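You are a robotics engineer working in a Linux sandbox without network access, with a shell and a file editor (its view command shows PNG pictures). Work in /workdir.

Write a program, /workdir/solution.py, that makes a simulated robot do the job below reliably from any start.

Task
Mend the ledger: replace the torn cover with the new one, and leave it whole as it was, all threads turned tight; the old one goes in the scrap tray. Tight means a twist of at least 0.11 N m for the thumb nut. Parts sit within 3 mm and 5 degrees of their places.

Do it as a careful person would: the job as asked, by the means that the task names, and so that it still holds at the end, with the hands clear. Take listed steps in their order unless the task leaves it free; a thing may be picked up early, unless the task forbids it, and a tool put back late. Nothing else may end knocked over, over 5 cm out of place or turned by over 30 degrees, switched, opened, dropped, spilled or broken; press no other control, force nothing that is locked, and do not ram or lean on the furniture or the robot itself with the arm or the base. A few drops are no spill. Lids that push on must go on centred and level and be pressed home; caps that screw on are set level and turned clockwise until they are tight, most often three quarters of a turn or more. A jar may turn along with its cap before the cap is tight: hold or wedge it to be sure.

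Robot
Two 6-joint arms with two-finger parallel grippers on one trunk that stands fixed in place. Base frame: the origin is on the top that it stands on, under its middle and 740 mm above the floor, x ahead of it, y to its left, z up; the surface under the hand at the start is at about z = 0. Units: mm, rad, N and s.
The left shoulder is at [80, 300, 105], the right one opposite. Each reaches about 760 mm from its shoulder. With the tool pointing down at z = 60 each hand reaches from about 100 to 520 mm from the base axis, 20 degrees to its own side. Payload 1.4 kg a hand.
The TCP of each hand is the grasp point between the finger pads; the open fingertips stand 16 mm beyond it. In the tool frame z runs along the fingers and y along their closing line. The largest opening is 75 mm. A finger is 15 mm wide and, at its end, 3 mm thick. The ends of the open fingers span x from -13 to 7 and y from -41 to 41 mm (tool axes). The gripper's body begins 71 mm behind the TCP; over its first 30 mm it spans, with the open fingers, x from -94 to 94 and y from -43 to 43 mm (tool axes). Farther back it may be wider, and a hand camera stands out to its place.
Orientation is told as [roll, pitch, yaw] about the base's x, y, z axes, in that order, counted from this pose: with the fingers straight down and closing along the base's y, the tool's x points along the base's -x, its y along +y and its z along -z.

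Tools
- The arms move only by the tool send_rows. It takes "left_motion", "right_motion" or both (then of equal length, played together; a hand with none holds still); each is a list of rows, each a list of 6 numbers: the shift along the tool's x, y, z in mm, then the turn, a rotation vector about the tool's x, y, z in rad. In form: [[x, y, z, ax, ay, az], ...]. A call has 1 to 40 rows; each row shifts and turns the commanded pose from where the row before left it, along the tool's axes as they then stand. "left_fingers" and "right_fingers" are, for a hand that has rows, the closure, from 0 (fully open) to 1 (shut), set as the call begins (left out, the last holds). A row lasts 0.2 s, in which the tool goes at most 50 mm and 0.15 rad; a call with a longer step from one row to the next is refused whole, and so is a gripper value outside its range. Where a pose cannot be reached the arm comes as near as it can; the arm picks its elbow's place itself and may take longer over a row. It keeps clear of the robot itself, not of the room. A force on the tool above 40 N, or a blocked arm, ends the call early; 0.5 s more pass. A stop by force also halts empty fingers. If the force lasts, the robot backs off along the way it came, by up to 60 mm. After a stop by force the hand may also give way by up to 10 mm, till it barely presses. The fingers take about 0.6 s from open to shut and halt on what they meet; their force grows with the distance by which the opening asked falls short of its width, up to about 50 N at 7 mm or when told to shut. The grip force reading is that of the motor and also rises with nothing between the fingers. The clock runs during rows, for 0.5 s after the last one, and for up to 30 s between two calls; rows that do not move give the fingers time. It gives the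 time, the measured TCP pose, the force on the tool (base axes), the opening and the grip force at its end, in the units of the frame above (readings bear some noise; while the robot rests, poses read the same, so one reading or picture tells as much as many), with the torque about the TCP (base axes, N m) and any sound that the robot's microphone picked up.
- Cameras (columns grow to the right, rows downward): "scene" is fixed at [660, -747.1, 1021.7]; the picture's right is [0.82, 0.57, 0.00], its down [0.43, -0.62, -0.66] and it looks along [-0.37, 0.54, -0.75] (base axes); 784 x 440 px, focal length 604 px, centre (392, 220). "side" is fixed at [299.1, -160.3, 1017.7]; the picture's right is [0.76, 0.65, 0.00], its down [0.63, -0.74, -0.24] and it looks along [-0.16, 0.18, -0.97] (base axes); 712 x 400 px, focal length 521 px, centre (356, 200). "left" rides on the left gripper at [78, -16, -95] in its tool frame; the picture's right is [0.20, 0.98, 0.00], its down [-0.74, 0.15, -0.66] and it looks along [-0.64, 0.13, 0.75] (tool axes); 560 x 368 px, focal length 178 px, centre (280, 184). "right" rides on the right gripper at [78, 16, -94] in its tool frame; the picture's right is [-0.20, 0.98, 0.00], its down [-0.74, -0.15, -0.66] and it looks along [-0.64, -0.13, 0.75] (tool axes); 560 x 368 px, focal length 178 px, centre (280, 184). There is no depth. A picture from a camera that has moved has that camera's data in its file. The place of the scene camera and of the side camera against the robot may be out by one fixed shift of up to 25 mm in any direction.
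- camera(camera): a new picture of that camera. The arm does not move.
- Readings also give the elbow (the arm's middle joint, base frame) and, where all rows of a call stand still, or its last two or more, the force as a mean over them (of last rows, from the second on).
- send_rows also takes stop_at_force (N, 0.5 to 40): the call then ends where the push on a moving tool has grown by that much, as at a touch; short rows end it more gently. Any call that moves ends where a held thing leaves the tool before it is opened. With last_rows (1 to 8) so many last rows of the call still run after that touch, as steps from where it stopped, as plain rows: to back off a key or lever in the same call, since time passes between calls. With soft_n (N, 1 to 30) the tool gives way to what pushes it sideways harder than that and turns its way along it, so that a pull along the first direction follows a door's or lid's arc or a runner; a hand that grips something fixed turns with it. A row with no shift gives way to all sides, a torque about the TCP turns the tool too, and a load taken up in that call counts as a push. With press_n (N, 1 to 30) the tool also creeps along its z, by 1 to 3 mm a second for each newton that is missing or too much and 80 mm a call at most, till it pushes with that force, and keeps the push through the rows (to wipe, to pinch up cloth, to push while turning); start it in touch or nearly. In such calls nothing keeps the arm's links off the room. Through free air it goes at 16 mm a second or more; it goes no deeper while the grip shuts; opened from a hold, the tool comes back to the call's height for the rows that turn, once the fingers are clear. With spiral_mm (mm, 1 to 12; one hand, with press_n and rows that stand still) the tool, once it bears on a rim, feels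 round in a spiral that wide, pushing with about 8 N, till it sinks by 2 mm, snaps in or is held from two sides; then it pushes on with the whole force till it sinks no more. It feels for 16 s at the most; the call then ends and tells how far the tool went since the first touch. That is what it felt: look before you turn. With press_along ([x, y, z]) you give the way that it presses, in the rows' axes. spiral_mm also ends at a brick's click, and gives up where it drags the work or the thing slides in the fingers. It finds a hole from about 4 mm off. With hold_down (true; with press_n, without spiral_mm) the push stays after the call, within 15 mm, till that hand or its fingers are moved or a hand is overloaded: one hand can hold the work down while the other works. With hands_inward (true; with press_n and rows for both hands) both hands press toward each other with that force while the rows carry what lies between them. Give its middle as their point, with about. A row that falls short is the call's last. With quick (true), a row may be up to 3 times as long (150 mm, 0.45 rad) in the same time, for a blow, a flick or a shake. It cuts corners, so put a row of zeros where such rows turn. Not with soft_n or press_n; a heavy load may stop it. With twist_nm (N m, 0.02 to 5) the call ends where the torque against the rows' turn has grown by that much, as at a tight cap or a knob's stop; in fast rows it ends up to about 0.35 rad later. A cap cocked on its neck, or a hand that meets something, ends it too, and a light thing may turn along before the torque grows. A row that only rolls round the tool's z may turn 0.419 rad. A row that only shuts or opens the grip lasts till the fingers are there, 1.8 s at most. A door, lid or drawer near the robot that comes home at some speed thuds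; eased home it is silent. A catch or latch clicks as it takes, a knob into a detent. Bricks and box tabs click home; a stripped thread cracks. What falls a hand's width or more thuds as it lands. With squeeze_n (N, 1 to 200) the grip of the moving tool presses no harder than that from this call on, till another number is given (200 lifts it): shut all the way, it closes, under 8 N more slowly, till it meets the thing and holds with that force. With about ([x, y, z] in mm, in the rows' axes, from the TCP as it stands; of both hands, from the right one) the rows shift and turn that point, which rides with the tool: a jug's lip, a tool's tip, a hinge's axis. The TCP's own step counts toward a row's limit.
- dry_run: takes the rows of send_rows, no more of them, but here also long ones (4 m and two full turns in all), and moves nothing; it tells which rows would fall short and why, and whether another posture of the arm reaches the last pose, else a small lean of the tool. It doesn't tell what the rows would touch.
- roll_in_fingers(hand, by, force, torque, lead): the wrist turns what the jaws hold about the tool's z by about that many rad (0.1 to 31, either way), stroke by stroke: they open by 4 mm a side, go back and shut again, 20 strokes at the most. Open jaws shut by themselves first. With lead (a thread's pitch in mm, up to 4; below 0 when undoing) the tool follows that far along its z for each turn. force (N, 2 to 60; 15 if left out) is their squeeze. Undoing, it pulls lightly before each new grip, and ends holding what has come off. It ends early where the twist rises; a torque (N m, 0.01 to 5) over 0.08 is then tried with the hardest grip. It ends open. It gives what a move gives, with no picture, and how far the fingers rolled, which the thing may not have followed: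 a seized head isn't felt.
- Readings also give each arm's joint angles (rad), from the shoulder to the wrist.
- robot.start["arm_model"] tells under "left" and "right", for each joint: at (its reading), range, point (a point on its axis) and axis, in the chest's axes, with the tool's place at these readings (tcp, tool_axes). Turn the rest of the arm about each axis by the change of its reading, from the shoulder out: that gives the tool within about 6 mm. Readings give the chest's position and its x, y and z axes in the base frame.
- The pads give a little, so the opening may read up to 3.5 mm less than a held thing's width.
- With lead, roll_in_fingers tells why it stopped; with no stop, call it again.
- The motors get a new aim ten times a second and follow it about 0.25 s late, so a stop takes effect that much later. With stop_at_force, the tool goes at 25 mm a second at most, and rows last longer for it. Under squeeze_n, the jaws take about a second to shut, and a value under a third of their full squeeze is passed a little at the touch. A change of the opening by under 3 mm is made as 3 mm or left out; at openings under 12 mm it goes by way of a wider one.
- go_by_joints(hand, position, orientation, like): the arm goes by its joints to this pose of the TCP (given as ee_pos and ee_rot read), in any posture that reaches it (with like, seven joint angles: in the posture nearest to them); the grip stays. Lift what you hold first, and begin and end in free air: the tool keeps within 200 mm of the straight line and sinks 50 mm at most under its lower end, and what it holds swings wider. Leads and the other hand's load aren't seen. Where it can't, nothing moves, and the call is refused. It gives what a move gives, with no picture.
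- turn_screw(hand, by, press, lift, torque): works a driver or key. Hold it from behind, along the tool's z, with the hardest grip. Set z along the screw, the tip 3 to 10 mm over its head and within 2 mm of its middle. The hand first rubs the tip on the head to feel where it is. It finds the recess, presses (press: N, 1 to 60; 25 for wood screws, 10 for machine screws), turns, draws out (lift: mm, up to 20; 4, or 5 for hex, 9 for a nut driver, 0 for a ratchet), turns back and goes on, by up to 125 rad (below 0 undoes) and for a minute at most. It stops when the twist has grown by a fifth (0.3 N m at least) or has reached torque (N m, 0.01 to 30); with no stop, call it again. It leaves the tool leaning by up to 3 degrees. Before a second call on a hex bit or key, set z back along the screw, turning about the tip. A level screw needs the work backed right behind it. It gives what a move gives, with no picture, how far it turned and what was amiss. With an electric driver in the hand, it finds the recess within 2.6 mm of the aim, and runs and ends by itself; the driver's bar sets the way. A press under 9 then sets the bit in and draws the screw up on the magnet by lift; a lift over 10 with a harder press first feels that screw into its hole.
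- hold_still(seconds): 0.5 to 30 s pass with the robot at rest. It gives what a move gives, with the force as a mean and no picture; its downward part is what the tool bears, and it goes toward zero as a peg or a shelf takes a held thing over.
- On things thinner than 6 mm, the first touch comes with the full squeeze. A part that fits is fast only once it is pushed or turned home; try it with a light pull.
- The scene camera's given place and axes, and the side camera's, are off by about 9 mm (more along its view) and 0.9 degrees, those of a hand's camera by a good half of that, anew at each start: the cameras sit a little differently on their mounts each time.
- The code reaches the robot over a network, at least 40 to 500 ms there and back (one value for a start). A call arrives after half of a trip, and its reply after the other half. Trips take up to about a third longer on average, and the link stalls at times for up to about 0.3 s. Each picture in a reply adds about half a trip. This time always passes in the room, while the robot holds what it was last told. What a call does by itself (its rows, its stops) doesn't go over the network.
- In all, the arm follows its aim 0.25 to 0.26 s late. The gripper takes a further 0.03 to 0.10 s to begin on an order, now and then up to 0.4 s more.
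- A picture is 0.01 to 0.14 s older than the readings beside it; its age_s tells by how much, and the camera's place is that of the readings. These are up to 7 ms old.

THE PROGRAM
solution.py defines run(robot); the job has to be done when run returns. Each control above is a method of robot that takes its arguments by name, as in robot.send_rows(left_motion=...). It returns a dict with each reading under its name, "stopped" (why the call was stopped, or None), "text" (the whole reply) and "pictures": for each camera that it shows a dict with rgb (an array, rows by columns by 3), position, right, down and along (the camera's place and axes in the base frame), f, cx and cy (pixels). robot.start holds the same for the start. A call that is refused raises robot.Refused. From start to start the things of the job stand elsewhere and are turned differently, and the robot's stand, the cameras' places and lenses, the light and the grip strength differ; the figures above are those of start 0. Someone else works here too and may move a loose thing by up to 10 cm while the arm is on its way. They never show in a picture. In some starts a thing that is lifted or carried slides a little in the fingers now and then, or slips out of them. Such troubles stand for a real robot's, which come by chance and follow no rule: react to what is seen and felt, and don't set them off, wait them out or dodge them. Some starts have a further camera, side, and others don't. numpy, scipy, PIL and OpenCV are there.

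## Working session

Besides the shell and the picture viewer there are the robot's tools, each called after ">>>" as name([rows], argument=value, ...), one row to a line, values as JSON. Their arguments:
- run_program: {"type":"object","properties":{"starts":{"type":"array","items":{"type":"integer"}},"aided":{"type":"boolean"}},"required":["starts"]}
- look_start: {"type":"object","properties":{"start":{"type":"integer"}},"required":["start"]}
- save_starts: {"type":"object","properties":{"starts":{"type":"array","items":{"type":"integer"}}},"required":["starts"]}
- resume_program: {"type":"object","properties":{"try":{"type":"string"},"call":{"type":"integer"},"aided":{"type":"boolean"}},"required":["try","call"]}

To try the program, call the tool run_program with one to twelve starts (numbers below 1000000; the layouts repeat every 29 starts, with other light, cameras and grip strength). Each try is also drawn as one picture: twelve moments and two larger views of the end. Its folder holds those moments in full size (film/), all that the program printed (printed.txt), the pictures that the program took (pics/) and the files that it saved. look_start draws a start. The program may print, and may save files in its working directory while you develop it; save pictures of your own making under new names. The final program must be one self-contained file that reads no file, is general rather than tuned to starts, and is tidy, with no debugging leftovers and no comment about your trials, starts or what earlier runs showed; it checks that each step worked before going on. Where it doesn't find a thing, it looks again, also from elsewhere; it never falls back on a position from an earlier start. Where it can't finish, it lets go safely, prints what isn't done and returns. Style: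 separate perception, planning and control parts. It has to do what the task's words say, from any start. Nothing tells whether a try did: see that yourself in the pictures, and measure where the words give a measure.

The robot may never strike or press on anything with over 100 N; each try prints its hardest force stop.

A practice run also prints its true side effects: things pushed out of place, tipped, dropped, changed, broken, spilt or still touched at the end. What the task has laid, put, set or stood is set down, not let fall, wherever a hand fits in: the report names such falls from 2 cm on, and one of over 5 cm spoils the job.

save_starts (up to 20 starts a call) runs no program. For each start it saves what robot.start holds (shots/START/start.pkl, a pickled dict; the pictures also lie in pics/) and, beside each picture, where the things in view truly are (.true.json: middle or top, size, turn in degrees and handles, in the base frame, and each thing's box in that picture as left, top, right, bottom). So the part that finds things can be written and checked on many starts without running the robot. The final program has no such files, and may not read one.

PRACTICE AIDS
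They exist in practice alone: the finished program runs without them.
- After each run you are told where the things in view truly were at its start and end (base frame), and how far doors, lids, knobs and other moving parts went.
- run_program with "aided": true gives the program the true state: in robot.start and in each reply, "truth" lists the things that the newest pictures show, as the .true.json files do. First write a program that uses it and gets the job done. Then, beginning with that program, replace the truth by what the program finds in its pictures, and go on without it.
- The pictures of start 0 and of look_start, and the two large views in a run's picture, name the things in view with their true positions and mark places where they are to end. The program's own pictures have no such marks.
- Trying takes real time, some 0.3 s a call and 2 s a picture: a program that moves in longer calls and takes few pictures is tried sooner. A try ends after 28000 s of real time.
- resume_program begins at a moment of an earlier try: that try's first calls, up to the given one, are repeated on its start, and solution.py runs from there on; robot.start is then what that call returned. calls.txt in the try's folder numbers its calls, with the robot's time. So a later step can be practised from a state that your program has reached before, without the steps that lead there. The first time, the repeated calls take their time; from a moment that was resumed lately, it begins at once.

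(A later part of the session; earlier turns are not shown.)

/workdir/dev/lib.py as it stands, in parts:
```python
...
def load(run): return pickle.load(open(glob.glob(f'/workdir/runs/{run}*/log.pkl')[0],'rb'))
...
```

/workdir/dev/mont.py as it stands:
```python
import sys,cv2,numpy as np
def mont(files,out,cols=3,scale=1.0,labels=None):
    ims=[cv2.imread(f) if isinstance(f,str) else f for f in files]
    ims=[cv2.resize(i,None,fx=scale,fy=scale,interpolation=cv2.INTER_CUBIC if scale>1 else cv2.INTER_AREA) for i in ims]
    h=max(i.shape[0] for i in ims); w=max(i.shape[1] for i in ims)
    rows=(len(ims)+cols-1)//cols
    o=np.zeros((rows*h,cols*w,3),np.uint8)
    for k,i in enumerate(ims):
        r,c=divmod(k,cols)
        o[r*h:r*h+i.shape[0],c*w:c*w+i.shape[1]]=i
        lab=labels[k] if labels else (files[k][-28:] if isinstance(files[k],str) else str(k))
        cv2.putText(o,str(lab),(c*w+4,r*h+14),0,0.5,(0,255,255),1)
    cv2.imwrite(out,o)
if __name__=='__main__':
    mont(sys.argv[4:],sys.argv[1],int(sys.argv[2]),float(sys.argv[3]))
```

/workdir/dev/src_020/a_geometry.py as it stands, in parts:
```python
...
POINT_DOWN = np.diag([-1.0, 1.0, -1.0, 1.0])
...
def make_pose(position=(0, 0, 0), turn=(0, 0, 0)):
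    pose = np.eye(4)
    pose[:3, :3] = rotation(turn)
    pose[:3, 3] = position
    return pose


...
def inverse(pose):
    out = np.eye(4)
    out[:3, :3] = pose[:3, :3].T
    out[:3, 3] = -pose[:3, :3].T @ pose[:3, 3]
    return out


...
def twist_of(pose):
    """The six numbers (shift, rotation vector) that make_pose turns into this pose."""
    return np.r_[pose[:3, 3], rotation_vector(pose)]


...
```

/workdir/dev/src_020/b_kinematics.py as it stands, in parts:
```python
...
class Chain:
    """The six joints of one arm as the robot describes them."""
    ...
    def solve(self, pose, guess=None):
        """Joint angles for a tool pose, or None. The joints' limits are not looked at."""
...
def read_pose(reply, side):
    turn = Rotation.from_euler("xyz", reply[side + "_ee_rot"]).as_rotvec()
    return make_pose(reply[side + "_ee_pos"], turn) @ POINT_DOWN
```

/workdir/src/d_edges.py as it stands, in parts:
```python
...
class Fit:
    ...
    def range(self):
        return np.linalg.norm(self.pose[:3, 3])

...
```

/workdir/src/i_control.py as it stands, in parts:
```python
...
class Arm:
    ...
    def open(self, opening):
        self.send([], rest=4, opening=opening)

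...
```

```bash
cd /workdir && sed -n 237,320p runs/023_start7/trace.txt | cut -c1-230
```

```text
299 STEP put_nut_on at call 299
299 == put_nut_on t=795 1
299 == pick_nut t=795 thumb nut
299 == close_in t=795 left thumb nut
299   reset [-0.9 0.7 1.7 | -0.2 -0.4 -0.6]
301   send l {'opening': 40.0} (481.7 151.2 72.7 y31.7 t0.2) lag [0.8 -0.1 -2.5 | 0.2 -0.2 0.5] F [-2.48  0.6  -0.93] M [ 0.02 -0.01 -0.02] w 39.9 
303 sight l thumb nut True (483.8 154.5 0.0 y66.1 t0.0) 24/1.00 <484 154 0 y-152 t0> <258 92 39 y128 t0>
305 sight l thumb nut True (484.0 154.7 0.0 y66.1 t0.0) 23/1.00 <484 154 0 y-152 t0> <258 92 39 y128 t0>
309   settled [0.1 1.5 1.1 | 0.0 0.1 -0.1]
311   send l {'opening': 0} (483.2 156.1 17.4 y32.5 t0.1) lag [0.7 -1.0 1.8 | -0.2 -0.0 0.2] F [ 0.71 -0.24  0.24] M [ 0.01  0.01 -0.01] w 22.8 
311 == carry t=817 left
313 held thumb nut [-0.2 -0.0 0.1 | 0.0 -0.0 -0.0] <485 155 14 y-152 t0> <258 92 39 y128 t0>
314   settled [0.4 0.1 0.6 | -0.2 0.2 0.0]
316 held thumb nut [-0.0 -0.2 -0.6 | 0.0 -0.0 -0.0] <389 142 60 y-119 t0> <258 92 39 y128 t0>
316 sight l new cover True (345.5 50.9 27.0 y109.6 t0.0) 107/0.95 <347 51 27 y110 t0>
318 held thumb nut [-0.3 -0.1 0.2 | 0.0 -0.0 -0.0] <388 142 51 y-96 t0> <258 92 39 y128 t0>
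325   settled [0.1 0.0 0.3 | -0.1 0.1 0.1]
327   send l {'opening': 0, 'twist_nm': 0.11} (390.4 140.4 61.7 y-139.8 t0.7) lag [1.9 1.3 -3.1 | -0.3 0.7 -0.4] F [1.4 0.3 2.5] M [-0.05  0.03  0.  ] w 22.8 
329   send l {} (389.9 140.4 61.8 y-139.9 t0.6) lag [2.0 0.8 4.8 | -0.1 0.6 0.1] F [-1.13  1.09 -3.45] M [-0.02 -0.05 -0.02] w 22.8 
330   send l {} (389.4 140.5 62.0 y-139.9 t0.5) lag [1.5 0.4 7.6 | 0.1 0.5 0.1] F [-1.14  1.71 -4.87] M [-0.07 -0.15  0.01] w 22.8 
331 comes_up False (390.1 140.0 61.6 y-139.8 t0.5) [0.2 0.2 1.7] <390 140 45 y42 t0> <258 92 39 y127 t0>
331 == tighten_nut t=848 1
333   send l {'opening': 0, 'twist_nm': 0.11} (390.6 141.4 60.5 y-122.3 t0.5) lag [1.8 1.4 0.9 | 0.2 0.4 -0.7] F [-0.4 -0.8 -0.8] M [-0.08 -0.2   0.04] w 23.0 
335   send l {'opening': 0, 'twist_nm': 0.11} (390.6 141.1 59.3 y-122.2 t0.8) lag [1.8 1.5 1.9 | 0.4 0.7 -0.8] F [ 1.8 -0.1  0.9] M [-0.11 -0.13  0.04] w 22.7 
337 sight l new cover True (346.4 51.7 27.0 y109.4 t0.0) 117/0.95 <347 50 27 y110 t0>
337 nut on post 44.4 exp 43.2 <389 140 43 y-17 t0> <258 92 39 y127 t0>
339   send l {'opening': 0, 'twist_nm': 0.11} (390.3 139.8 58.7 y-122.4 t0.4) lag [-0.7 1.4 2.8 | 0.2 0.4 -0.6] F [ 2.5 -0.6  0.9] M [0.09 0.11 0.05] w 22.7 
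341   send l {'opening': 0, 'twist_nm': 0.11} (391.8 142.1 59.8 y-122.3 t1.2) lag [2.1 1.5 1.9 | 0.3 1.2 -0.7] F [ 1.  -0.3  1.4] M [0.03 0.05 0.04] w 23.0 
343   send l {'opening': 0, 'twist_nm': 0.11} (391.5 141.9 58.3 y-122.2 t1.3) lag [1.8 1.3 2.7 | 0.5 1.2 -0.8] F [ 5.  -1.   1.7] M [0.1  0.11 0.03] w 23.0 
344 !! trouble the hand was pushed off the nut's middle
344 == clear_hands t=920
345   send l {'opening': 42} (388.0 134.5 56.9 y65.0 t0.4) lag [5.3 -1.3 4.1 | -0.3 -0.1 0.7] F [ 0.8  -0.53  0.08] M [-0.03  0.02 -0.05] w 43.0 
346 STEP tighten_nut at call 346
346 == find t=923 new cover
349 sight l new cover True (346.8 52.1 27.0 y109.4 t0.0) 178/0.97 <347 50 27 y110 t0>
349 == tighten_nut t=930 1
349 == reach_round_nut t=930 1
349 == close_in t=930 left new cover
350   send l {'opening': 40.0} (388.7 134.5 78.4 y64.8 t0.8) lag [5.3 -1.7 4.2 | -0.7 -0.1 1.0] F [ 2.05 -1.2   0.46] M [ 0.01 -0.01  0.01] w 40.0 
351 sight l new cover True (347.1 51.3 27.0 y109.4 t0.0) 130/0.96 <347 50 27 y110 t0>
353 sight l new cover True (346.9 51.4 27.0 y109.3 t0.0) 122/0.95 <347 50 27 y110 t0>
357   settled [-0.7 0.6 -0.0 | -0.1 -0.1 -0.1]
359   send l {'stop_at_force': 4} (390.2 140.2 59.8 y65.9 t0.3) lag [4.1 -1.5 1.4 | -0.2 -0.3 0.3] F [ 0.4 -1.4 -0.2] M [ 0.02 -0.01  0.04] w 40.0 
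360 sight l new cover True (346.7 52.0 27.0 y109.3 t0.0) 116/0.96 <347 50 27 y110 t0>
360 nut on post 43.2 exp 41.4 <390 140 42 y69 t0> <258 92 39 y127 t0>
362   send l {'opening': 0, 'twist_nm': 0.11} (392.2 141.2 56.0 y-121.6 t1.4) lag [1.1 1.9 2.4 | 0.6 1.3 -1.4] F [1.3 1.  1.3] M [-0.17 -0.21  0.05] w 23.1 
364   send l {'opening': 0, 'twist_nm': 0.11} (393.6 143.4 55.9 y-121.8 t1.9) lag [3.7 2.1 3.9 | 0.5 1.9 -1.2] F [2.4 2.1 0.6] M [-0.05 -0.18  0.04] w 23.2 
365 !! trouble the hand was pushed off the nut's middle
365 == clear_hands t=979
366   send l {'opening': 42} (389.6 131.8 56.9 y65.0 t0.2) lag [7.6 -3.5 4.9 | -0.1 -0.2 0.8] F [ 1.54 -0.52  0.44] M [ 0.04  0.02 -0.01] w 40.3 
367 STEP tighten_nut at call 367
367 == find t=982 new cover
370 sight l new cover True (347.5 51.9 27.0 y109.1 t0.0) 198/0.95 <348 50 27 y110 t0>
370 == tighten_nut t=989 1
370 == reach_round_nut t=989 1
370 == close_in t=989 left new cover
371   send l {'opening': 40.0} (388.8 130.8 77.5 y65.0 t0.7) lag [8.7 -2.1 5.1 | -0.5 -0.3 0.8] F [ 1.01 -0.65 -0.03] M [-0.01  0.    0.02] w 40.3 
372 sight l new cover True (347.7 51.4 27.0 y109.1 t0.0) 135/0.96 <348 50 27 y110 t0>
374 sight l new cover True (347.6 51.5 27.0 y109.1 t0.0) 126/0.95 <348 50 27 y110 t0>
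378   settled [-0.5 -0.4 -1.9 | 0.2 -0.0 -0.1]
380   send l {'stop_at_force': 4} (391.4 140.2 60.4 y66.0 t0.4) lag [5.9 -2.1 3.9 | -0.5 -0.2 -0.1] F [ 1.6 -0.8  0.3] M [-0.02  0.02  0.01] w 40.3 
381 sight l new cover True (347.6 51.5 27.0 y109.1 t0.0) 114/0.96 <348 50 27 y110 t0>
381 nut on post 41.9 exp 40.3 <391 139 41 y11 t0> <259 93 39 y127 t0>
383   send l {'opening': 0, 'twist_nm': 0.11} (394.6 141.7 55.7 y-121.6 t2.2) lag [2.7 2.3 2.7 | 0.4 2.2 -1.4] F [ 0.6  2.2 -0.2] M [-0.11 -0.19 -0.03] w 23.0 
384 !! trouble the hand was pushed off the nut's middle
384 == clear_hands t=1021
385   send l {'opening': 42} (389.6 132.0 55.3 y88.5 t0.6) lag [7.4 1.0 5.0 | -0.3 -0.4 0.2] F [-0.03  0.13 -0.3 ] M [-0.03  0.   -0.01] w 42.8 
386 STEP tighten_nut at call 386
386 == find t=1024 new cover
389 sight l new cover True (348.3 50.8 27.0 y108.6 t0.0) 199/0.93 <348 50 27 y109 t0>
389 == tighten_nut t=1032 1
389 == reach_round_nut t=1032 1
389 == close_in t=1032 left new cover
390   send l {'opening': 40.0} (389.8 130.4 77.1 y65.5 t0.6) lag [7.9 -1.3 5.5 | -0.4 -0.2 0.2] F [ 3.26 -1.34  0.93] M [ 0.02  0.01 -0.02] w 39.9 
391 sight l new cover True (348.6 50.5 27.0 y108.7 t0.0) 136/0.96 <348 50 27 y109 t0>
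393 sight l new cover True (348.3 50.5 27.0 y108.7 t0.0) 129/0.96 <348 50 27 y109 t0>
397   settled [-0.1 0.2 -0.4 | -0.1 -0.1 0.2]
399   send l {'stop_at_force': 4} (394.3 137.7 62.9 y65.6 t0.4) lag [7.6 -2.9 1.8 | -0.1 -0.5 0.1] F [0.3 0.  0.8] M [0.02 0.03 0.02] w 39.9 
400 sight l new cover True (347.9 50.8 27.0 y108.6 t0.0) 118/0.96 <348 50 27 y109 t0>
400 nut on post 41.4 exp 39.7 <392 138 40 y172 t0> <260 93 39 y127 t0>
402   send l {'opening': 0, 'twist_nm': 0.11} (396.1 141.5 56.0 y-121.6 t2.6) lag [3.7 2.4 2.4 | 0.3 2.6 -1.5] F [2.2 2.8 0.6] M [-0.07 -0.15  0.  ] w 23.1 
403 !! trouble the hand was pushed off the nut's middle
403 == clear_hands t=1064
404   send l {'opening': 42} (390.3 129.3 55.3 y88.3 t0.5) lag [9.2 1.2 4.7 | -0.2 -0.3 0.3] F [ 0.07 -0.06  0.34] M [ 0.01 -0.03 -0.03] w 43.1 
```

```bash
cd /workdir && sed -n 96,140p runs/023_start6/trace.txt | cut -c1-260; sed -n 272,300p runs/023_start6/trace.txt | cut -c1-260
```

```text
107   send l {'opening': 0, 'twist_nm': 0.11} (269.7 150.1 60.3 y78.2 t0.5) lag [-1.0 -0.3 1.1 | -0.4 -0.0 0.6] F [0.6 0.4 0.3] M [-0.01 -0.07 -0.04] w 23.0 
109   send l {'opening': 0, 'twist_nm': 0.11} (269.7 150.7 60.7 y78.3 t0.5) lag [-1.6 -0.2 1.3 | -0.4 -0.1 0.4] F [ 1.3  0.  -0.9] M [-0.08 -0.08  0.  ] w 22.6 
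111   send l {'opening': 0, 'twist_nm': 0.11} (270.1 150.4 62.1 y78.3 t0.5) lag [-1.4 -0.7 0.7 | -0.4 -0.0 0.4] F [ 1.6 -0.4  0.1] M [ 0.1   0.   -0.04] w 22.6 
112   send l {} (269.6 150.8 62.2 y78.6 t0.7) lag [-1.8 0.1 5.4 | -0.5 -0.1 0.2] F [ 0.29 -0.71 -4.81] M [-0.04 -0.12  0.  ] w 22.6 
113 comes_up False (270.2 150.8 62.0 y78.6 t0.5) [ 0.3 -1.8 -0.1] <284 150 44 y124 t0> <394 129 0 y147 t0>
115 sight l torn cover True (208.4 73.5 27.0 y96.7 t0.0) 102/0.98 <223 72 27 y97 t0>
115 nut on post 44.8 exp 44.1 <284 150 44 y124 t0> <394 129 0 y147 t0>
117   send l {'opening': 0, 'twist_nm': 0.11} (269.3 150.8 62.9 y78.2 t0.4) lag [-0.7 -0.3 0.1 | -0.3 -0.0 0.6] F [0.8 0.1 0.9] M [ 0.04 -0.08 -0.04] w 23.0 
118   send l {} (269.1 151.2 63.0 y78.2 t0.5) lag [-1.1 0.1 4.8 | -0.3 -0.0 0.5] F [ 0.56 -0.55 -3.59] M [-0.09 -0.15  0.01] w 23.0 
119 comes_up False (269.5 151.0 62.9 y78.2 t0.4) [0.8 0.4 1.6] <284 150 45 y-7 t0> <394 129 0 y147 t0>
121   send l {'opening': 0, 'twist_nm': 0.11} (269.3 151.2 61.9 y78.3 t0.8) lag [-1.1 -0.2 1.4 | -0.7 0.1 0.4] F [ 1.2 -0.6  0. ] M [-0.01  0.02 -0.02] w 22.6 
122   send l {} (268.6 151.7 63.9 y78.5 t0.9) lag [-1.3 0.9 4.2 | -0.7 0.0 0.3] F [-0.13  0.18 -1.44] M [-0.04 -0.04 -0.05] w 22.6 
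123   send l {} (268.9 151.6 68.1 y78.6 t0.7) lag [-1.2 0.6 2.9 | -0.5 0.1 0.2] F [-0.12  0.55 -1.51] M [-0.01 -0.03 -0.03] w 22.6 
123 comes_up True (268.9 151.6 68.1 y78.6 t0.7) [-0.12  0.55 -1.51] <283 151 52 y-138 t0> <394 129 0 y147 t0>
123 == put_aside t=423 left
123 == carry t=423 left
125 held thumb nut [-0.0 -0.1 0.5 | 0.0 -0.0 -0.0] <281 152 58 y-138 t1> <394 129 0 y147 t0>
125   settled [-1.0 1.4 -0.9 | -0.9 0.1 -0.1]
126 !! trouble the thumb nut slipped from the left hand
126 == clear_hands t=428
127   send l {'opening': 42} (312.4 135.9 67.3 y59.1 t0.2) lag [-0.3 0.2 0.1 | -0.0 0.0 0.1] F [-0.1  -0.02 -0.03] M [-0.02  0.01 -0.02] w 41.7 
128 STEP fetch_fallen_nut at call 128
128 == find t=431 thumb nut
128   reset [-0.5 1.4 3.0 | -0.4 0.0 -0.1]
131 sight l thumb nut True (304.0 99.0 36.4 y-0.0 t0.0) 12/0.60 23/1.00 14/0.58 <319 96 30 y136 t180> <394 129 0 y147 t0>
131 == fetch_fallen_nut t=437 1
131 == pick_nut t=437 thumb nut
131 == close_in t=437 left thumb nut
132   send l {'opening': 40.0} (304.5 101.2 81.0 y-38.9 t0.8) lag [-1.0 1.3 0.9 | 0.0 0.3 -0.4] F [ 1.69 -1.01  0.33] M [ 0.04 -0.01  0.  ] w 38.6 
133 sight l thumb nut True (303.4 97.9 34.0 y-0.0 t0.0) 23/1.00 <319 96 30 y136 t180> <394 129 0 y147 t0>
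135 sight l thumb nut True (304.4 97.3 30.8 y-0.0 t0.0) 24/1.00 <319 96 30 y136 t180> <394 129 0 y147 t0>
137   settled [0.5 0.3 0.1 | 0.0 0.2 -0.0]
139   send l {'opening': 0} (303.3 98.2 46.3 y-39.5 t0.4) lag [0.6 1.0 -0.2 | -0.0 -0.1 -0.2] F [0.   0.18 0.04] M [ 0.03  0.   -0.03] w 22.6 
139 == put_aside t=449 left
139 == carry t=449 left
141 held thumb nut [0.3 0.1 0.6 | -0.0 0.0 -0.0] <318 96 39 y136 t180> <394 129 0 y147 t0>
141   settled [0.7 0.2 1.2 | -0.1 0.5 -0.1]
143 held thumb nut [0.3 -0.0 1.1 | 0.0 0.0 0.0] <454 88 8 y-179 t180> <394 129 0 y147 t0>
143 == set_down t=456 left 42
144   settled [1.6 0.2 0.6 | -0.2 0.4 0.2]
145   send l {'stop_at_force': 4} (438.2 90.1 16.2 y5.2 t0.6) lag [0.7 -0.7 0.0 | 0.0 0.1 0.3] F [-0.1  0.4  0.1] M [-0.01 -0.01  0.02] w 22.6 STOP row 4 (left hand): the force on the tool changed by as much as w
146   send l {'opening': 42} (438.2 89.9 16.2 y5.6 t0.6) lag [0.7 -0.8 0.1 | 0.0 0.1 -0.0] F [-1.88  0.97 -0.3 ] M [0.   0.01 0.01] w 41.7 
148 sight l thumb nut True (439.3 89.9 0.0 y5.2 t0.0) 22/1.00 
148 STEP scrap_torn_cover at call 148
148 == scrap_torn_cover t=463
356 STEP put_nut_on at call 356
356 == put_nut_on t=947 1
356 == pick_nut t=947 thumb nut
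356 == close_in t=947 left thumb nut
356   reset [0.2 -0.3 2.0 | 0.1 -0.0 -1.1]
358   send l {'opening': 40.0} (450.8 80.7 70.3 y-29.5 t3.0) lag [-16.8 -1.9 5.9 | 0.1 -3.6 0.4] F [-1.35  0.89 -1.36] M [-0.1  -0.2  -0.01] w 39.8 
360 sight l thumb nut True (378.0 26.7 0.0 y15.1 t0.0) 4/0.17 22/1.00 <391 26 0 y-178 t180> <144 132 39 y-146 t0>
360 !! trouble the thumb nut is not where it was
360 == clear_hands t=956
361   send l {'opening': 42} (436.8 89.3 40.9 y-29.2 t0.7) lag [1.5 -0.9 2.5 | -0.1 0.5 0.1] F [ 2.63 -1.72  0.6 ] M [-0.02 -0.02  0.  ] w 42.5 
362 STEP put_nut_on at call 362
362 == find t=960 new cover
365 sight l new cover True (208.1 73.1 27.0 y97.2 t0.0) 191/1.00 <222 73 27 y97 t0>
365 == find t=965 thumb nut
367 sight l thumb nut True (377.3 27.3 0.0 y15.1 t0.0) 21/0.91 <391 26 0 y-178 t180> <144 132 39 y-146 t0>
367 == put_nut_on t=968 1
367 == pick_nut t=968 thumb nut
367 == close_in t=968 left thumb nut
368   send l {'opening': 40.0} (376.3 27.5 84.8 y-40.8 t0.0) lag [-1.2 -0.2 -2.6 | 0.1 -0.5 0.0] F [-1.84  1.15 -0.69] M [ 0.01 -0.03 -0.04] w 39.8 
370 sight l thumb nut True (378.0 26.6 0.0 y15.1 t0.0) 24/1.00 <391 26 0 y-178 t180> <144 132 39 y-146 t0>
372 sight l thumb nut True (378.0 26.7 0.0 y15.1 t0.0) 24/1.00 <391 26 0 y-178 t180> <144 132 39 y-146 t0>
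374   settled [0.7 -0.3 0.3 | 0.1 0.2 -0.0]
376   send l {'stop_at_force': 4} (378.3 26.0 18.0 y-40.7 t0.2) lag [1.0 -0.1 0.7 | 0.0 0.4 -0.1] F [ 0.4 -0.1 -0.2] M [-0.02 -0.01  0.02] w 39.8 STOP row 2 (left hand): the force on the tool changed by as much as w
377   send l {'opening': 0} (378.7 26.2 18.0 y-40.7 t0.2) lag [0.8 0.2 0.7 | -0.1 0.4 0.0] F [ 0.67 -0.63 -0.01] M [ 0.02  0.03 -0.01] w 23.0 
377 == carry t=982 left
379 held thumb nut [4.9 0.2 -4.2 | 0.0 0.0 0.0] <391 26 12 y-178 t180> <144 132 39 y-146 t0>
380   settled [1.6 0.1 1.4 | -0.1 0.7 0.0]
382 held thumb nut [0.2 0.0 1.2 | -0.0 0.0 -0.0] <280 145 68 y-87 t180> <144 132 39 y-146 t0>
382 sight l new cover True (207.8 73.8 27.0 y97.4 t0.0) 116/0.97 <222 73 27 y97 t0>
```

```bash
cd /workdir/dev && cat > q1.py <<'E'
from lib import *
L=load('023_start7')
for i in list(range(325,346))+list(range(360,367)):
    n,k,r=L[i]
    if n!='send_rows': print(i,n);continue
    rows=np.array(k['left_motion'])
    print(i,{a:b for a,b in k.items() if 'motion' not in a},len(rows),'t',r['time'],r['left_ee_pos'],r['left_ee_rot'],r['left_joint angles'],r['stopped'])
print(L[342][2]['text'])
print(np.array(L[342][1]['left_motion']))
print(L[0][2]['arm_model']['left']['range'])
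E
python3 q1.py
```

```text
325 {} 2 t 833.1 [390.4, 140.1, 63.8] [0.009, -0.007, 1.576] [0.339, 0.328, 0.0, 1.684, 1.14, 1.574, 1.916] None
326 {} 8 t 835.3 [391.1, 140.5, 61.1] [0.005, -0.009, 1.576] [0.339, 0.33, 0.0, 1.693, 1.126, 1.576, 1.915] None
327 {'squeeze_n': 40, 'twist_nm': 0.11, 'left_fingers': 1.0} 30 t 842.7 [390.7, 140.3, 61.3] [-0.002, 0.009, -2.415] [0.571, 0.332, 0.0, 1.693, 1.117, 1.58, -1.845] None
328 {} 2 t 843.7 [390.5, 140.1, 61.4] [-0.004, 0.009, -2.414] [0.571, 0.332, 0.0, 1.691, 1.119, 1.58, -1.843] None
329 {} 6 t 845.5 [390.3, 140.8, 61.4] [-0.006, 0.007, -2.414] [0.569, 0.333, 0.0, 1.689, 1.122, 1.58, -1.845] None
330 {} 5 t 847.1 [389.7, 140.8, 61.6] [-0.01, 0.005, -2.414] [0.571, 0.335, 0.0, 1.686, 1.129, 1.58, -1.845] None
331 {} 3 t 848.3 [390.2, 140.0, 61.2] [-0.007, 0.005, -2.413] [0.571, 0.337, 0.0, 1.686, 1.124, 1.578, -1.843] None
332 {'quick': True, 'left_fingers': 0.4666666666666667} 18 t 852.7 [390.8, 138.9, 59.2] [0.01, -0.011, 1.572] [0.344, 0.339, 0.0, 1.689, 1.127, 1.576, 1.916] None
333 {'squeeze_n': 40, 'twist_nm': 0.11, 'left_fingers': 1.0} 34 t 861.5 [390.4, 140.9, 60.1] [-0.012, 0.007, -2.11] [0.572, 0.391, 0.0, 1.614, 1.147, 1.576, -1.538] None
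334 {'quick': True, 'left_fingers': 0.4666666666666667} 17 t 865.7 [390.6, 138.1, 58.2] [0.014, -0.011, 1.578] [0.346, 0.342, 0.0, 1.688, 1.129, 1.576, 1.923] None
335 {'squeeze_n': 40, 'twist_nm': 0.11, 'left_fingers': 1.0} 33 t 874.3 [390.5, 140.8, 59.0] [-0.016, 0.011, -2.108] [0.574, 0.396, 0.0, 1.613, 1.148, 1.581, -1.534] None
336 {'quick': True, 'left_fingers': 0.4666666666666667} 16 t 878.3 [389.8, 136.2, 57.9] [0.016, -0.005, 1.162] [0.344, 0.407, 0.0, 1.599, 1.15, 1.576, 1.506] None
337 camera
338 {'quick': True, 'left_fingers': 0.4666666666666667} 6 t 880.3 [391.9, 138.9, 58.1] [0.017, -0.011, 1.571] [0.342, 0.349, 0.0, 1.679, 1.133, 1.576, 1.913] None
339 {'squeeze_n': 40, 'twist_nm': 0.11, 'left_fingers': 1.0} 34 t 889.2 [390.2, 139.5, 58.4] [-0.012, 0.007, -2.111] [0.576, 0.394, 0.0, 1.616, 1.141, 1.578, -1.536] None
340 {'quick': True, 'left_fingers': 0.4666666666666667} 17 t 893.8 [391.5, 136.0, 57.7] [0.012, -0.009, 1.574] [0.349, 0.347, 0.0, 1.682, 1.126, 1.574, 1.923] None
341 {'squeeze_n': 40, 'twist_nm': 0.11, 'left_fingers': 1.0} 33 t 902.8 [391.7, 141.8, 59.5] [-0.014, 0.021, -2.11] [0.574, 0.398, 0.0, 1.611, 1.147, 1.59, -1.536] None
342 {'quick': True, 'left_fingers': 0.4666666666666667} 17 t 907.4 [390.1, 135.4, 56.9] [0.011, -0.01, 1.569] [0.353, 0.344, 0.0, 1.691, 1.121, 1.576, 1.923] None
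343 {'squeeze_n': 40, 'twist_nm': 0.11, 'left_fingers': 1.0} 34 t 916.3 [391.4, 141.6, 58.0] [-0.017, 0.021, -2.108] [0.574, 0.4, 0.0, 1.614, 1.145, 1.592, -1.534] None
344 {'quick': True, 'left_fingers': 0.4666666666666667} 16 t 920.3 [390.1, 133.2, 56.2] [0.019, -0.007, 1.162] [0.353, 0.419, 0.0, 1.59, 1.152, 1.578, 1.515] None
345 {'left_fingers': 0.43999999999999995} 4 t 921.6 [390.3, 134.3, 56.2] [0.016, -0.005, 1.166] [0.349, 0.414, 0.0, 1.599, 1.147, 1.576, 1.515] None
360 camera
361 {'quick': True, 'left_fingers': 0.4666666666666667} 6 t 946.5 [393.0, 135.8, 54.5] [0.01, -0.011, 1.569] [0.349, 0.354, 0.0, 1.686, 1.114, 1.578, 1.918] None
362 {'squeeze_n': 40, 'twist_nm': 0.11, 'left_fingers': 1.0} 33 t 958.7 [392.0, 140.9, 55.8] [-0.019, 0.023, -2.098] [0.576, 0.41, 0.0, 1.609, 1.141, 1.592, -1.522] None
363 {'quick': True, 'left_fingers': 0.4666666666666667} 17 t 962.9 [391.6, 134.1, 54.6] [0.011, -0.011, 1.567] [0.354, 0.354, 0.0, 1.686, 1.115, 1.578, 1.922] None
364 {'squeeze_n': 40, 'twist_nm': 0.11, 'left_fingers': 1.0} 34 t 974.9 [393.5, 143.1, 55.7] [-0.018, 0.033, -2.101] [0.574, 0.408, 0.0, 1.613, 1.138, 1.602, -1.527] None
365 {'quick': True, 'left_fingers': 0.4666666666666667} 16 t 978.9 [391.9, 131.6, 56.0] [0.012, -0.007, 1.164] [0.354, 0.421, 0.0, 1.588, 1.147, 1.578, 1.518] None
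366 {'left_fingers': 0.43999999999999995} 4 t 980.3 [391.8, 131.6, 56.0] [0.012, -0.007, 1.164] [0.354, 0.421, 0.0, 1.588, 1.147, 1.578, 1.518] None
time: 907.4
left_ee_pos: [390.1, 135.4, 56.9]
left_ee_rot: [0.011, -0.01, 1.569]
left_contact_force: [2.2, 0.2, -0.2]
left_mean force: [0.74, -0.32, 0.39]
left_moment: [0.01, -0.01, -0.04]
left_gripper_width: 40.0
left_grasp_force: 0.0
left_joint angles: [0.353, 0.344, 0.0, 1.691, 1.121, 1.576, 1.923]
left_elbow: [162.1, 262.0, 354.0]
right_ee_pos: [281.0, -358.6, 161.9]
right_ee_rot: [-0.005, 0.002, -0.249]
right_contact_force: [1.3, 0.4, -0.2]
right_mean force: [0.38, 0.41, -0.44]
right_moment: [-0.01, -0.01, -0.01]
right_gripper_width: 40.2
right_grasp_force: 0.1
right_joint angles: [-0.255, 0.01, 0.0, 1.669, 1.464, 1.576, -0.005]
right_elbow: [82.0, -305.7, 368.9]
left joints allow a turn about the tool's z of: [4.189, 0.0]
chest position: [-0.1, -0.2, 105.0]
chest axes: [[1.0, 0.0, 0.0], [0.0, 1.0, 0.0], [0.0, 0.0, 1.0]]
[[ 0.    0.    0.    0.    0.    0.  ]
 [ 0.    0.    0.    0.    0.    0.  ]
 [ 0.02 -0.07 -3.87 -0.    0.   -0.02]
 [-0.41 -0.01 -0.07  0.    0.   -0.33]
 [-0.38 -0.03 -0.02  0.    0.   -0.33]
 [-0.36 -0.03  0.02 -0.    0.   -0.33]
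 [-0.34 -0.01  0.06 -0.    0.   -0.33]
 [-0.35  0.01  0.1  -0.    0.   -0.33]
 [-0.37  0.03  0.13 -0.    0.   -0.33]
 [-0.39  0.04  0.15 -0.   -0.   -0.33]
 [-0.41  0.03  0.15 -0.   -0.   -0.33]
 [-0.42  0.02  0.14 -0.   -0.   -0.33]
 [-0.42  0.01  0.11  0.   -0.   -0.33]
 [-0.41  0.    0.06  0.    0.   -0.33]
 [ 0.06 -0.05  4.03 -0.   -0.    0.  ]
 [ 0.    0.    0.    0.    0.    0.  ]
 [ 0.    0.    0.    0.    0.    0.  ]]
[[-2.58309, 3.01942], [-1.53589, 2.05949], [0.0, 0.0], [0.03491, 3.05433], [-1.53589, 1.53589], [0.03491, 3.10669], [-2.05949, 2.05949]]
```

```bash
cd /workdir/dev && cat > q1.py <<'E'
from lib import *
L=load('023_start7')
ch=Chain(L[0][2],'left');cmd=None
for i in range(299,367):
    n,k,r=L[i]
    if n=='go_by_joints':
        cmd=np.eye(4);cmd[:3,:3]=Rotation.from_euler('xyz',k['orientation']).as_matrix();cmd[:3,3]=k['position'];cmd=cmd@POINT_DOWN;print(i,'reset');continue
    if n!='send_rows' or cmd is None: continue
    qs=[]
    for row in k['left_motion']:
        cmd=cmd@make_pose(row[:3],row[3:]);qs.append(ch.solve(cmd))
    q=np.array(r['left_joint angles'])[Chain.JOINTS];qs=np.array(qs)
    print(i,'Q' if k.get('quick') else ' ',r['stopped'] and 'STOP',twist_of(inverse(cmd)@read_pose(r,'left'))*[1,1,1,57,57,57],'cmd',qs[-1].round(3),'min',qs[:,5].min().round(3),'max',qs[:,5].max().round(3),'dq deg',np.degrees(q-qs[-1]))
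E
python3 q1.py | tail -42
```

```text
320   None [-1.63  0.26  4.33 -0.36 -0.58 -0.27] cmd [0.35 0.32 1.69 1.14 1.57 1.92] min 1.922 max 1.922 dq deg [ 0.05  0.46  0.3  -0.19  0.47  0.38]
321   None [-1.48 -0.26  2.1  -0.11 -0.4  -0.35] cmd [0.34 0.32 1.68 1.14 1.57 1.91] min 1.914 max 1.914 dq deg [-0.03  0.17  0.12 -0.14  0.33  0.32]
322   None [-0.26 -0.16  1.22  0.15 -0.37 -0.17] cmd [0.34 0.32 1.68 1.14 1.57 1.91] min 1.912 max 1.912 dq deg [ 0.17  0.09  0.14 -0.21  0.32  0.34]
323   None [-0.26  1.17  1.77 -0.12 -0.42 -0.  ] cmd [0.34 0.33 1.68 1.14 1.57 1.91] min 1.912 max 1.912 dq deg [ 0.2  -0.04  0.4  -0.15  0.28  0.2 ]
324   None [ 0.3   0.51  1.97 -0.06 -0.23  0.12] cmd [0.34 0.33 1.68 1.14 1.57 1.91] min 1.914 max 1.914 dq deg [ 0.26  0.06  0.26 -0.28  0.25  0.08]
325   None [ 0.63  0.45  2.13 -0.09 -0.24  0.3 ] cmd [0.34 0.33 1.68 1.14 1.57 1.92] min 1.916 max 1.916 dq deg [ 0.23  0.16  0.2  -0.21  0.17 -0.02]
326   None [ 0.18 -0.16 -1.22  0.15 -0.35  0.3 ] cmd [0.34 0.33 1.7  1.12 1.57 1.92] min 1.916 max 1.916 dq deg [ 0.22 -0.02 -0.29  0.28  0.29 -0.08]
327   None [ 1.94  1.32 -3.13 -0.32  0.7  -0.41] cmd [ 0.57  0.33  1.7   1.12  1.57 -1.85] min -1.854 max 1.774 dq deg [ 0.15 -0.11 -0.41  0.07  0.59  0.5 ]
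328   None [ 1.64  1.41 -0.2  -0.21  0.7   0.11] cmd [ 0.57  0.33  1.69  1.13  1.57 -1.84] min -1.849 max -1.843 dq deg [ 0.13 -0.05  0.1  -0.49  0.59  0.02]
329   None [ 1.97  0.79  4.8  -0.09  0.58  0.11] cmd [ 0.57  0.33  1.67  1.15  1.57 -1.84] min -1.843 max -1.843 dq deg [ 0.02  0.23  0.85 -1.4   0.59 -0.09]
330   None [1.54 0.41 7.61 0.13 0.47 0.11] cmd [ 0.57  0.33  1.67  1.16  1.57 -1.84] min -1.843 max -1.843 dq deg [ 0.13  0.47  1.2  -1.65  0.59 -0.09]
331   None [ 1.35  1.28 -0.   -0.04  0.47  0.05] cmd [ 0.57  0.33  1.69  1.13  1.57 -1.84] min -1.843 max -1.843 dq deg [ 0.13  0.24 -0.19 -0.2   0.47  0.02]
332 Q None [ 0.6  -0.58  1.57 -0.12 -0.2   0.34] cmd [0.34 0.33 1.69 1.13 1.57 1.92] min -1.845 max 1.919 dq deg [ 0.18  0.48 -0.25 -0.02  0.04 -0.16]
333   None [ 1.79  1.39  0.93  0.21  0.45 -0.69] cmd [ 0.57  0.38  1.62  1.14  1.57 -1.55] min -1.549 max 1.919 dq deg [-0.06  0.61 -0.64  0.16  0.36  0.63]
334 Q None [ 1.4  -0.38  2.46 -0.35 -0.2  -0.01] cmd [0.34 0.33 1.69 1.13 1.57 1.92] min -1.549 max 1.919 dq deg [ 0.29  0.65 -0.32  0.11  0.04  0.24]
335   None [ 1.76  1.54  1.92  0.44  0.67 -0.81] cmd [ 0.57  0.38  1.63  1.14  1.57 -1.55] min -1.549 max 1.919 dq deg [ 0.05  0.89 -0.72  0.24  0.65  0.86]
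336 Q None [ 2.72 -0.87  3.08 -0.32 -0.07  0.91] cmd [0.34 0.4  1.6  1.15 1.57 1.51] min -1.549 max 1.513 dq deg [ 0.5   0.64 -0.23 -0.16  0.04 -0.41]
338 Q None [ 1.28 -0.59  2.8  -0.52 -0.19  0.39] cmd [0.34 0.33 1.69 1.13 1.57 1.92] min 1.494 max 1.916 dq deg [ 0.22  0.88 -0.55  0.22  0.03 -0.17]
339   None [-0.66  1.39  2.77  0.2   0.44 -0.64] cmd [ 0.57  0.38  1.62  1.15  1.57 -1.55] min -1.552 max 1.916 dq deg [ 0.35  0.66 -0.33 -0.28  0.47  0.93]
340 Q None [ 4.18 -0.18  3.44 -0.23 -0.08  0.22] cmd [0.34 0.33 1.69 1.13 1.57 1.92] min -1.552 max 1.916 dq deg [ 0.62  0.78 -0.34 -0.24 -0.08  0.4 ]
341   None [ 2.08  1.45  1.93  0.32  1.24 -0.71] cmd [ 0.57  0.38  1.62  1.15  1.57 -1.55] min -1.552 max 1.916 dq deg [ 0.23  0.9  -0.57  0.01  1.16  0.93]
342 Q None [ 4.77  1.23  3.5  -0.17 -0.13  0.5 ] cmd [0.34 0.33 1.69 1.13 1.57 1.92] min -1.552 max 1.916 dq deg [ 0.85  0.57  0.05 -0.36  0.03  0.4 ]
343   None [ 1.76  1.3   2.68  0.49  1.24 -0.82] cmd [ 0.57  0.38  1.62  1.14  1.57 -1.55] min -1.552 max 1.916 dq deg [ 0.23  0.98 -0.52  0.06  1.27  1.05]
344 Q None [ 6.42 -1.55  4.13 -0.48 -0.18  0.9 ] cmd [0.33 0.4  1.6  1.15 1.58 1.51] min -1.552 max 1.51 dq deg [ 1.17  1.11 -0.59  0.01  0.14  0.26]
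345   None [ 5.33 -1.31  4.13 -0.31 -0.06  0.67] cmd [0.33 0.4  1.6  1.15 1.58 1.51] min 1.51 max 1.51 dq deg [ 0.94  0.82 -0.07 -0.28  0.03  0.26]
346   None [ 3.84 -0.71  6.02 -0.47  0.15 -0.05] cmd [0.35 0.4  1.52 1.24 1.58 1.51] min 1.511 max 1.513 dq deg [ 0.6   0.7   0.42 -0.65 -0.08  0.65]
347   None [ 3.82 -1.29  3.12  0.17  0.03  0.07] cmd [0.36 0.41 1.51 1.25 1.58 1.52] min 1.522 max 1.522 dq deg [ 0.65  0.14  0.37 -0.81  0.02  0.57]
348   None [-1.37 -2.76  1.88  0.06 -0.16 -0.38] cmd [0.71 0.49 1.16 1.49 1.57 0.02] min 0.022 max 1.461 dq deg [ 0.35  0.24  0.13 -0.37 -0.03  0.73]
350   None [ 5.34 -1.72  4.21 -0.67 -0.05  1.  ] cmd [0.33 0.39 1.53 1.23 1.58 1.51] min 0.103 max 1.51 dq deg [ 0.9   1.2  -0.8   0.27  0.12 -0.11]
352   None [ 4.99 -1.85  1.8  -0.06 -0.16  0.56] cmd [0.33 0.4  1.58 1.17 1.58 1.51] min 1.511 max 1.512 dq deg [ 0.9   0.54 -0.39 -0.09  0.13  0.34]
354   None [ 5.41 -2.27  3.79 -0.52 -0.27  0.44] cmd [0.32 0.39 1.61 1.16 1.57 1.51] min 1.506 max 1.51 dq deg [ 0.99  1.16 -0.72  0.12  0.25  0.66]
355   None [ 4.89 -1.87  4.38 -0.49 -0.27  0.32] cmd [0.31 0.38 1.61 1.16 1.57 1.5 ] min 1.501 max 1.501 dq deg [ 1.05  1.09 -0.54 -0.03  0.27  0.55]
356   None [ 4.6  -1.31  4.54 -0.58 -0.36  0.2 ] cmd [0.32 0.38 1.6  1.16 1.57 1.5 ] min 1.501 max 1.501 dq deg [ 0.97  0.86 -0.25 -0.12  0.36  0.71]
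357   None [ 4.25 -0.82  4.48 -0.62 -0.45  0.2 ] cmd [0.32 0.39 1.6  1.16 1.57 1.5 ] min 1.5 max 1.5 dq deg [ 0.94  0.75 -0.15 -0.07  0.45  0.74]
358   None [ 4.61 -1.98  2.06 -0.22 -0.27  0.2 ] cmd [0.32 0.39 1.61 1.15 1.57 1.5 ] min 1.5 max 1.5 dq deg [ 0.88  0.71 -0.46 -0.02  0.28  0.62]
359   None [ 4.13 -1.53  1.45 -0.22 -0.27  0.31] cmd [0.32 0.39 1.62 1.14 1.57 1.5 ] min 1.5 max 1.5 dq deg [ 0.88  0.62 -0.5   0.12  0.28  0.57]
361 Q None [ 4.59 -1.32  3.37 -0.1  -0.17  0.52] cmd [0.34 0.34 1.7  1.12 1.58 1.92] min 1.51 max 1.916 dq deg [ 0.66  0.95 -0.55 -0.28  0.13  0.14]
362   None [ 1.09  1.94  2.39  0.59  1.33 -1.38] cmd [ 0.57  0.39  1.63  1.14  1.57 -1.55] min -1.553 max 1.916 dq deg [ 0.4   1.37 -1.12  0.3   1.26  1.77]
363 Q None [ 6.3   0.07  4.71 -0.15 -0.17  0.64] cmd [0.34 0.34 1.69 1.12 1.58 1.92] min -1.553 max 1.916 dq deg [ 0.95  1.02 -0.31 -0.53  0.13  0.37]
364   None [ 3.74  2.09  3.93  0.53  1.9  -1.21] cmd [ 0.57  0.39  1.62  1.14  1.57 -1.55] min -1.553 max 1.916 dq deg [ 0.29  1.32 -0.66 -0.17  1.84  1.49]
365 Q None [ 7.55 -3.6   4.88 -0.05 -0.16  0.81] cmd [0.33 0.4  1.6  1.16 1.58 1.51] min -1.553 max 1.51 dq deg [ 1.27  1.18 -0.5  -0.46  0.12  0.45]
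366   None [ 7.59 -3.51  4.88 -0.05 -0.16  0.81] cmd [0.33 0.4  1.6  1.16 1.58 1.51] min 1.51 max 1.51 dq deg [ 1.27  1.18 -0.5  -0.46  0.12  0.45]
```

```bash
cd /workdir/dev && cat > q2.py <<'E'
from lib import *
for run in sys.argv[1:]:
  L=load(run);print(run)
  for h in('left','right'):
    cmd=read_pose(L[0][2],h);line=[]
    for i,(n,k,r) in enumerate(L):
        if n=='go_by_joints' and k['hand']==h:
            cmd=np.eye(4);cmd[:3,:3]=Rotation.from_euler('xyz',k['orientation']).as_matrix();cmd[:3,3]=k['position'];cmd=cmd@POINT_DOWN
            if line: print('  ',h[0],' '.join(line))
            line=[];continue
        if n!='send_rows' or h+'_motion' not in k: continue
        for row in k[h+'_motion']: cmd=cmd@make_pose(row[:3],row[3:])
        if r['stopped']: cmd=read_pose(r,h);line.append('S') if line else 0;continue
        if k.get('quick') and len(k[h+'_motion'])>12:
            e=twist_of(inverse(cmd)@read_pose(r,h));line.append('%d[%.0f,%.0f,%.0f]'%(i,*e[:3]) if not line else '[%.0f,%.0f,%.0f]'%tuple(e[:3]))
    if line: print('  ',h[0],' '.join(line))
E
python3 q2.py 023_start7 023_start8 023_start0 023_start11 023_start27 | cut -c1-250
```

```text
023_start7
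   l 45[1,-1,0] [1,-1,-1] [1,-1,-2] [0,-2,-1] [-0,-2,-4] [1,-2,-4] [0,-2,-3] [1,-3,-6] [0,-3,-5] S
   l 98[0,-1,1] [0,-0,-0] [1,-1,1] [1,-1,0] [1,-2,2] [3,-3,2] [3,-2,1] [4,-2,0] [3,-3,2] [4,-4,1] S S
   l 265[1,-0,1] [1,1,1] [3,1,1] [3,1,1] [3,1,2] [3,1,2] [4,1,2] [5,2,2] [6,2,2] [5,2,3] S
   l 332[1,-1,2] [1,-0,2] [3,-1,3] [4,-0,3] [5,1,3] [6,-2,4] [6,0,5] [8,-4,5] [8,0,4] [9,1,5]
023_start8
   l 42[-0,0,1] [-1,0,1] [-0,1,1] [-1,-0,1] [-1,-0,2] [-1,0,2] [-1,1,2] [-1,0,3] [-2,1,3] S
   l 94[0,0,0] [-0,0,1] [-1,0,1] [-1,1,1] [-1,-0,2] [-1,0,2] [-1,0,2] [-1,0,3] [-2,1,3] [-2,1,3] S
   l 348[1,-1,1] [0,-2,0] [-1,-1,1] [-2,-2,0] [-2,-1,0] [-3,-1,-0] [-5,-2,1] [-6,-1,-1] [-6,-1,-1] [-7,-2,-1] S
   l 388[-0,0,-1] S [1,-1,0]
   l 437[-1,-0,-0] [-2,-0,1] [-2,2,-0] [-4,0,-0] [-5,1,-1] [-4,2,-1] [-6,0,-2] [-7,0,-3] [-6,4,-3] [-8,-0,-4] S
023_start0
   l 44[2,0,-1] [0,0,-0] [-1,-1,1] [-1,-1,1] [-0,-1,2] [0,0,-1] [-0,-1,2] [-0,-1,0] [-0,-1,1] S
   l 97[1,-0,2] [-0,-2,1] [-1,-1,2] [0,-1,1] [-1,-2,1] [-0,-1,1] [-1,-1,0] [-1,-2,1] [-1,-2,-0] [-1,-3,-1] S S
   l 293[2,-1,3] [3,-0,2] [2,-1,2] [3,-1,2] [3,-0,3] [2,-1,2] [3,-3,1] [2,-3,3] [2,-2,1] [2,-3,1] S [0,1,1]
   l 380[-1,-1,1] [0,-1,1] [-0,-1,4] [1,-1,2] [1,-2,1] [1,-1,3] [1,-1,3] [-0,-1,2] [1,-1,2] [1,-2,1] S
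023_start11
   l 45[1,-0,-1] [1,0,-1] [2,1,-1] [3,1,-1] [3,1,-0] [4,1,-1] [4,1,-0] [4,1,-2] [3,-1,-1] S
   l 102[0,0,-1] [0,0,0] [-0,1,-1] [0,1,-1] [0,1,-2] [1,2,-2] [1,1,-1] [1,2,-1] [1,2,-1] [1,3,-2] S S
   l 266[-1,1,-0] [-1,-0,-1] [-1,0,-0] [-2,1,-0] [-2,-0,-1] [-3,-1,-1] [-3,-1,-1] [-3,-1,-2] [-4,-2,-2] [-4,-2,-1] S [-0,1,-0]
   l 337[-1,0,1] [-0,-1,-0] [0,0,-0] [-0,1,0] [-0,0,-0] [1,0,-0] [0,-0,-0] [0,-0,0] [1,-0,0] [0,-0,-0] S
023_start27
   l 45[-1,-0,1] [-1,0,-0] [-1,-0,0] [-1,-1,0] [-2,-1,0] [-1,-1,0] [-1,-1,0] [-2,-0,-1] [-2,-1,-0] [-2,-1,-0] [-2,-1,-0] S
   l 109[0,-0,1] [-1,0,0] [0,-0,-0] [-0,-0,-0] [-1,2,-2] [0,1,-1] [-1,1,-1] [-1,1,-2] [-1,1,-2] [-1,1,-0] S
   l 260[2,-1,2] [2,-1,1] [2,0,2] [3,0,3] [3,-1,3] [2,-1,2] [3,-1,2] [4,-0,4] [4,-2,3] [3,-1,4] [4,-1,5] [5,-1,4] S
   l 343[0,-1,1] [1,-0,2] [1,-1,1] [0,-0,2] [0,-0,1] [-0,-0,2] [-1,-0,2] [-0,-2,1] [-0,-1,3] [-1,-1,3] S
```

```bash
cd /workdir/dev && cat > q3.py <<'E'
from lib import *
runs=[d.split('/')[-1] for d in glob.glob('/workdir/runs/023_*')]
LS=[[(n,k,{a:b for a,b in r.items() if a!='pictures'}) for n,k,r in pickle.load(open('/workdir/runs/'+r+'/log.pkl','rb'))] for r in runs]
pickle.dump((runs,LS),open('/tmp/ls.pkl','wb'))
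E
python3 q3.py; cat > q4.py <<'E'
from lib import *
runs,LS=pickle.load(open('/tmp/ls.pkl','rb'))
def eul(v): 
    T=np.eye(4);T[:3,:3]=Rotation.from_euler('xyz',v).as_matrix();return T
H={'mine':lambda r:make_pose(r[:3],r[3:]),'rotfirst':lambda r:make_pose((0,0,0),r[3:])@make_pose(r[:3]),
 'mid':lambda r:make_pose((0,0,0),r[3:]/2)@make_pose(r[:3])@make_pose((0,0,0),r[3:]/2),
 'r1,3':lambda r:make_pose(r[:3].round(1),r[3:].round(3)),'r2,3':lambda r:make_pose(r[:3].round(2),r[3:].round(3)),'r2,4':lambda r:make_pose(r[:3].round(2),r[3:].round(4)),
 'euler':lambda r:make_pose(r[:3])@eul(r[3:])}
for name,f in H.items():
  E=[]
  for L in LS:
    h='left';cmd=read_pose(L[0][2],h);cnt=0
    for i,(n,k,r) in enumerate(L):
        if n=='go_by_joints' and k['hand']==h:
            cmd=np.eye(4);cmd[:3,:3]=Rotation.from_euler('xyz',k['orientation']).as_matrix();cmd[:3,3]=k['position'];cmd=cmd@POINT_DOWN;cnt=0;continue
        if n!='send_rows' or h+'_motion' not in k: continue
        for row in k[h+'_motion']: cmd=cmd@f(np.array(row))
        if r['stopped']: cmd=read_pose(r,h);cnt=-100;continue
        if k.get('quick') and len(k[h+'_motion'])>12:
            cnt+=1
            if cnt>6: E.append(twist_of(inverse(cmd)@read_pose(r,h))*[1,1,1,57,57,57])
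  print(name,len(E),np.sqrt((np.array(E)**2).mean(0)))
E
python3 q4.py
```

```text
mine 184 [3.54 1.64 7.11 0.42 0.25 1.56]
rotfirst 184 [34.75 45.86  7.22  0.42  0.25  1.56]
mid 184 [18.59 22.74  7.06  0.42  0.25  1.56]
r1,3 184 [1.77 1.66 7.55 1.13 1.08 2.97]
r2,3 184 [3.15 2.24 7.88 1.13 1.08 2.97]
r2,4 184 [3.56 1.63 7.06 0.41 0.26 1.6 ]
euler 184 [3.5  1.56 9.31 2.36 1.45 1.57]
```

```bash
cd /workdir/dev && python3 - <<'E'
s=open('q4.py').read()
i=s.index("H={");k=s.index("for name,f")
s=s[:i]+"""H={'mine':lambda r:make_pose(r[:3],r[3:]),'r1,4':lambda r:make_pose(r[:3].round(1),r[3:].round(4)),'r1,9':lambda r:make_pose(r[:3].round(1),r[3:]),'r1,5':lambda r:make_pose(r[:3].round(1),r[3:].round(5)),'r0':lambda r:make_pose((r[:3]*5).round()/5,r[3:]),'r05':lambda r:make_pose((r[:3]*20).round()/20,r[3:])}
"""+s[k:].replace("np.sqrt((np.array(E)**2).mean(0))","np.percentile(np.abs(E),50,axis=0),np.percentile(np.abs(E),90,axis=0)")
open('q4.py','w').write(s)
E
python3 q4.py; sed -n 1,3p /workdir/runs/023_start7/calls.txt | cut -c1-600; ls /workdir/runs/023_start7
```

```text
mine 184 [1.25 1.1  1.28 0.25 0.11 0.34] [6.14 2.74 4.24 0.58 0.45 0.82]
r1,4 184 [0.4  0.35 0.61 0.27 0.14 0.32] [1.69 1.36 1.7  0.61 0.41 0.89]
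r1,9 184 [0.41 0.35 0.62 0.25 0.11 0.34] [1.76 1.36 1.67 0.58 0.45 0.82]
r1,5 184 [0.41 0.35 0.62 0.26 0.11 0.34] [1.76 1.36 1.67 0.58 0.45 0.82]
r0 184 [3.47 2.46 2.79 0.25 0.11 0.34] [11.23  6.68 10.41  0.58  0.45  0.82]
r05 184 [1.42 1.4  1.5  0.25 0.11 0.34] [8.17 3.35 4.2  0.58 0.45 0.82]
1 1.6 s send_rows
2 1.7 s camera
3 4.9 s send_rows
calls.txt
film
film.png
fits.pkl
log.pkl
pics
printed.txt
snap.pkl
solution.py
table.npy
trace.txt
```

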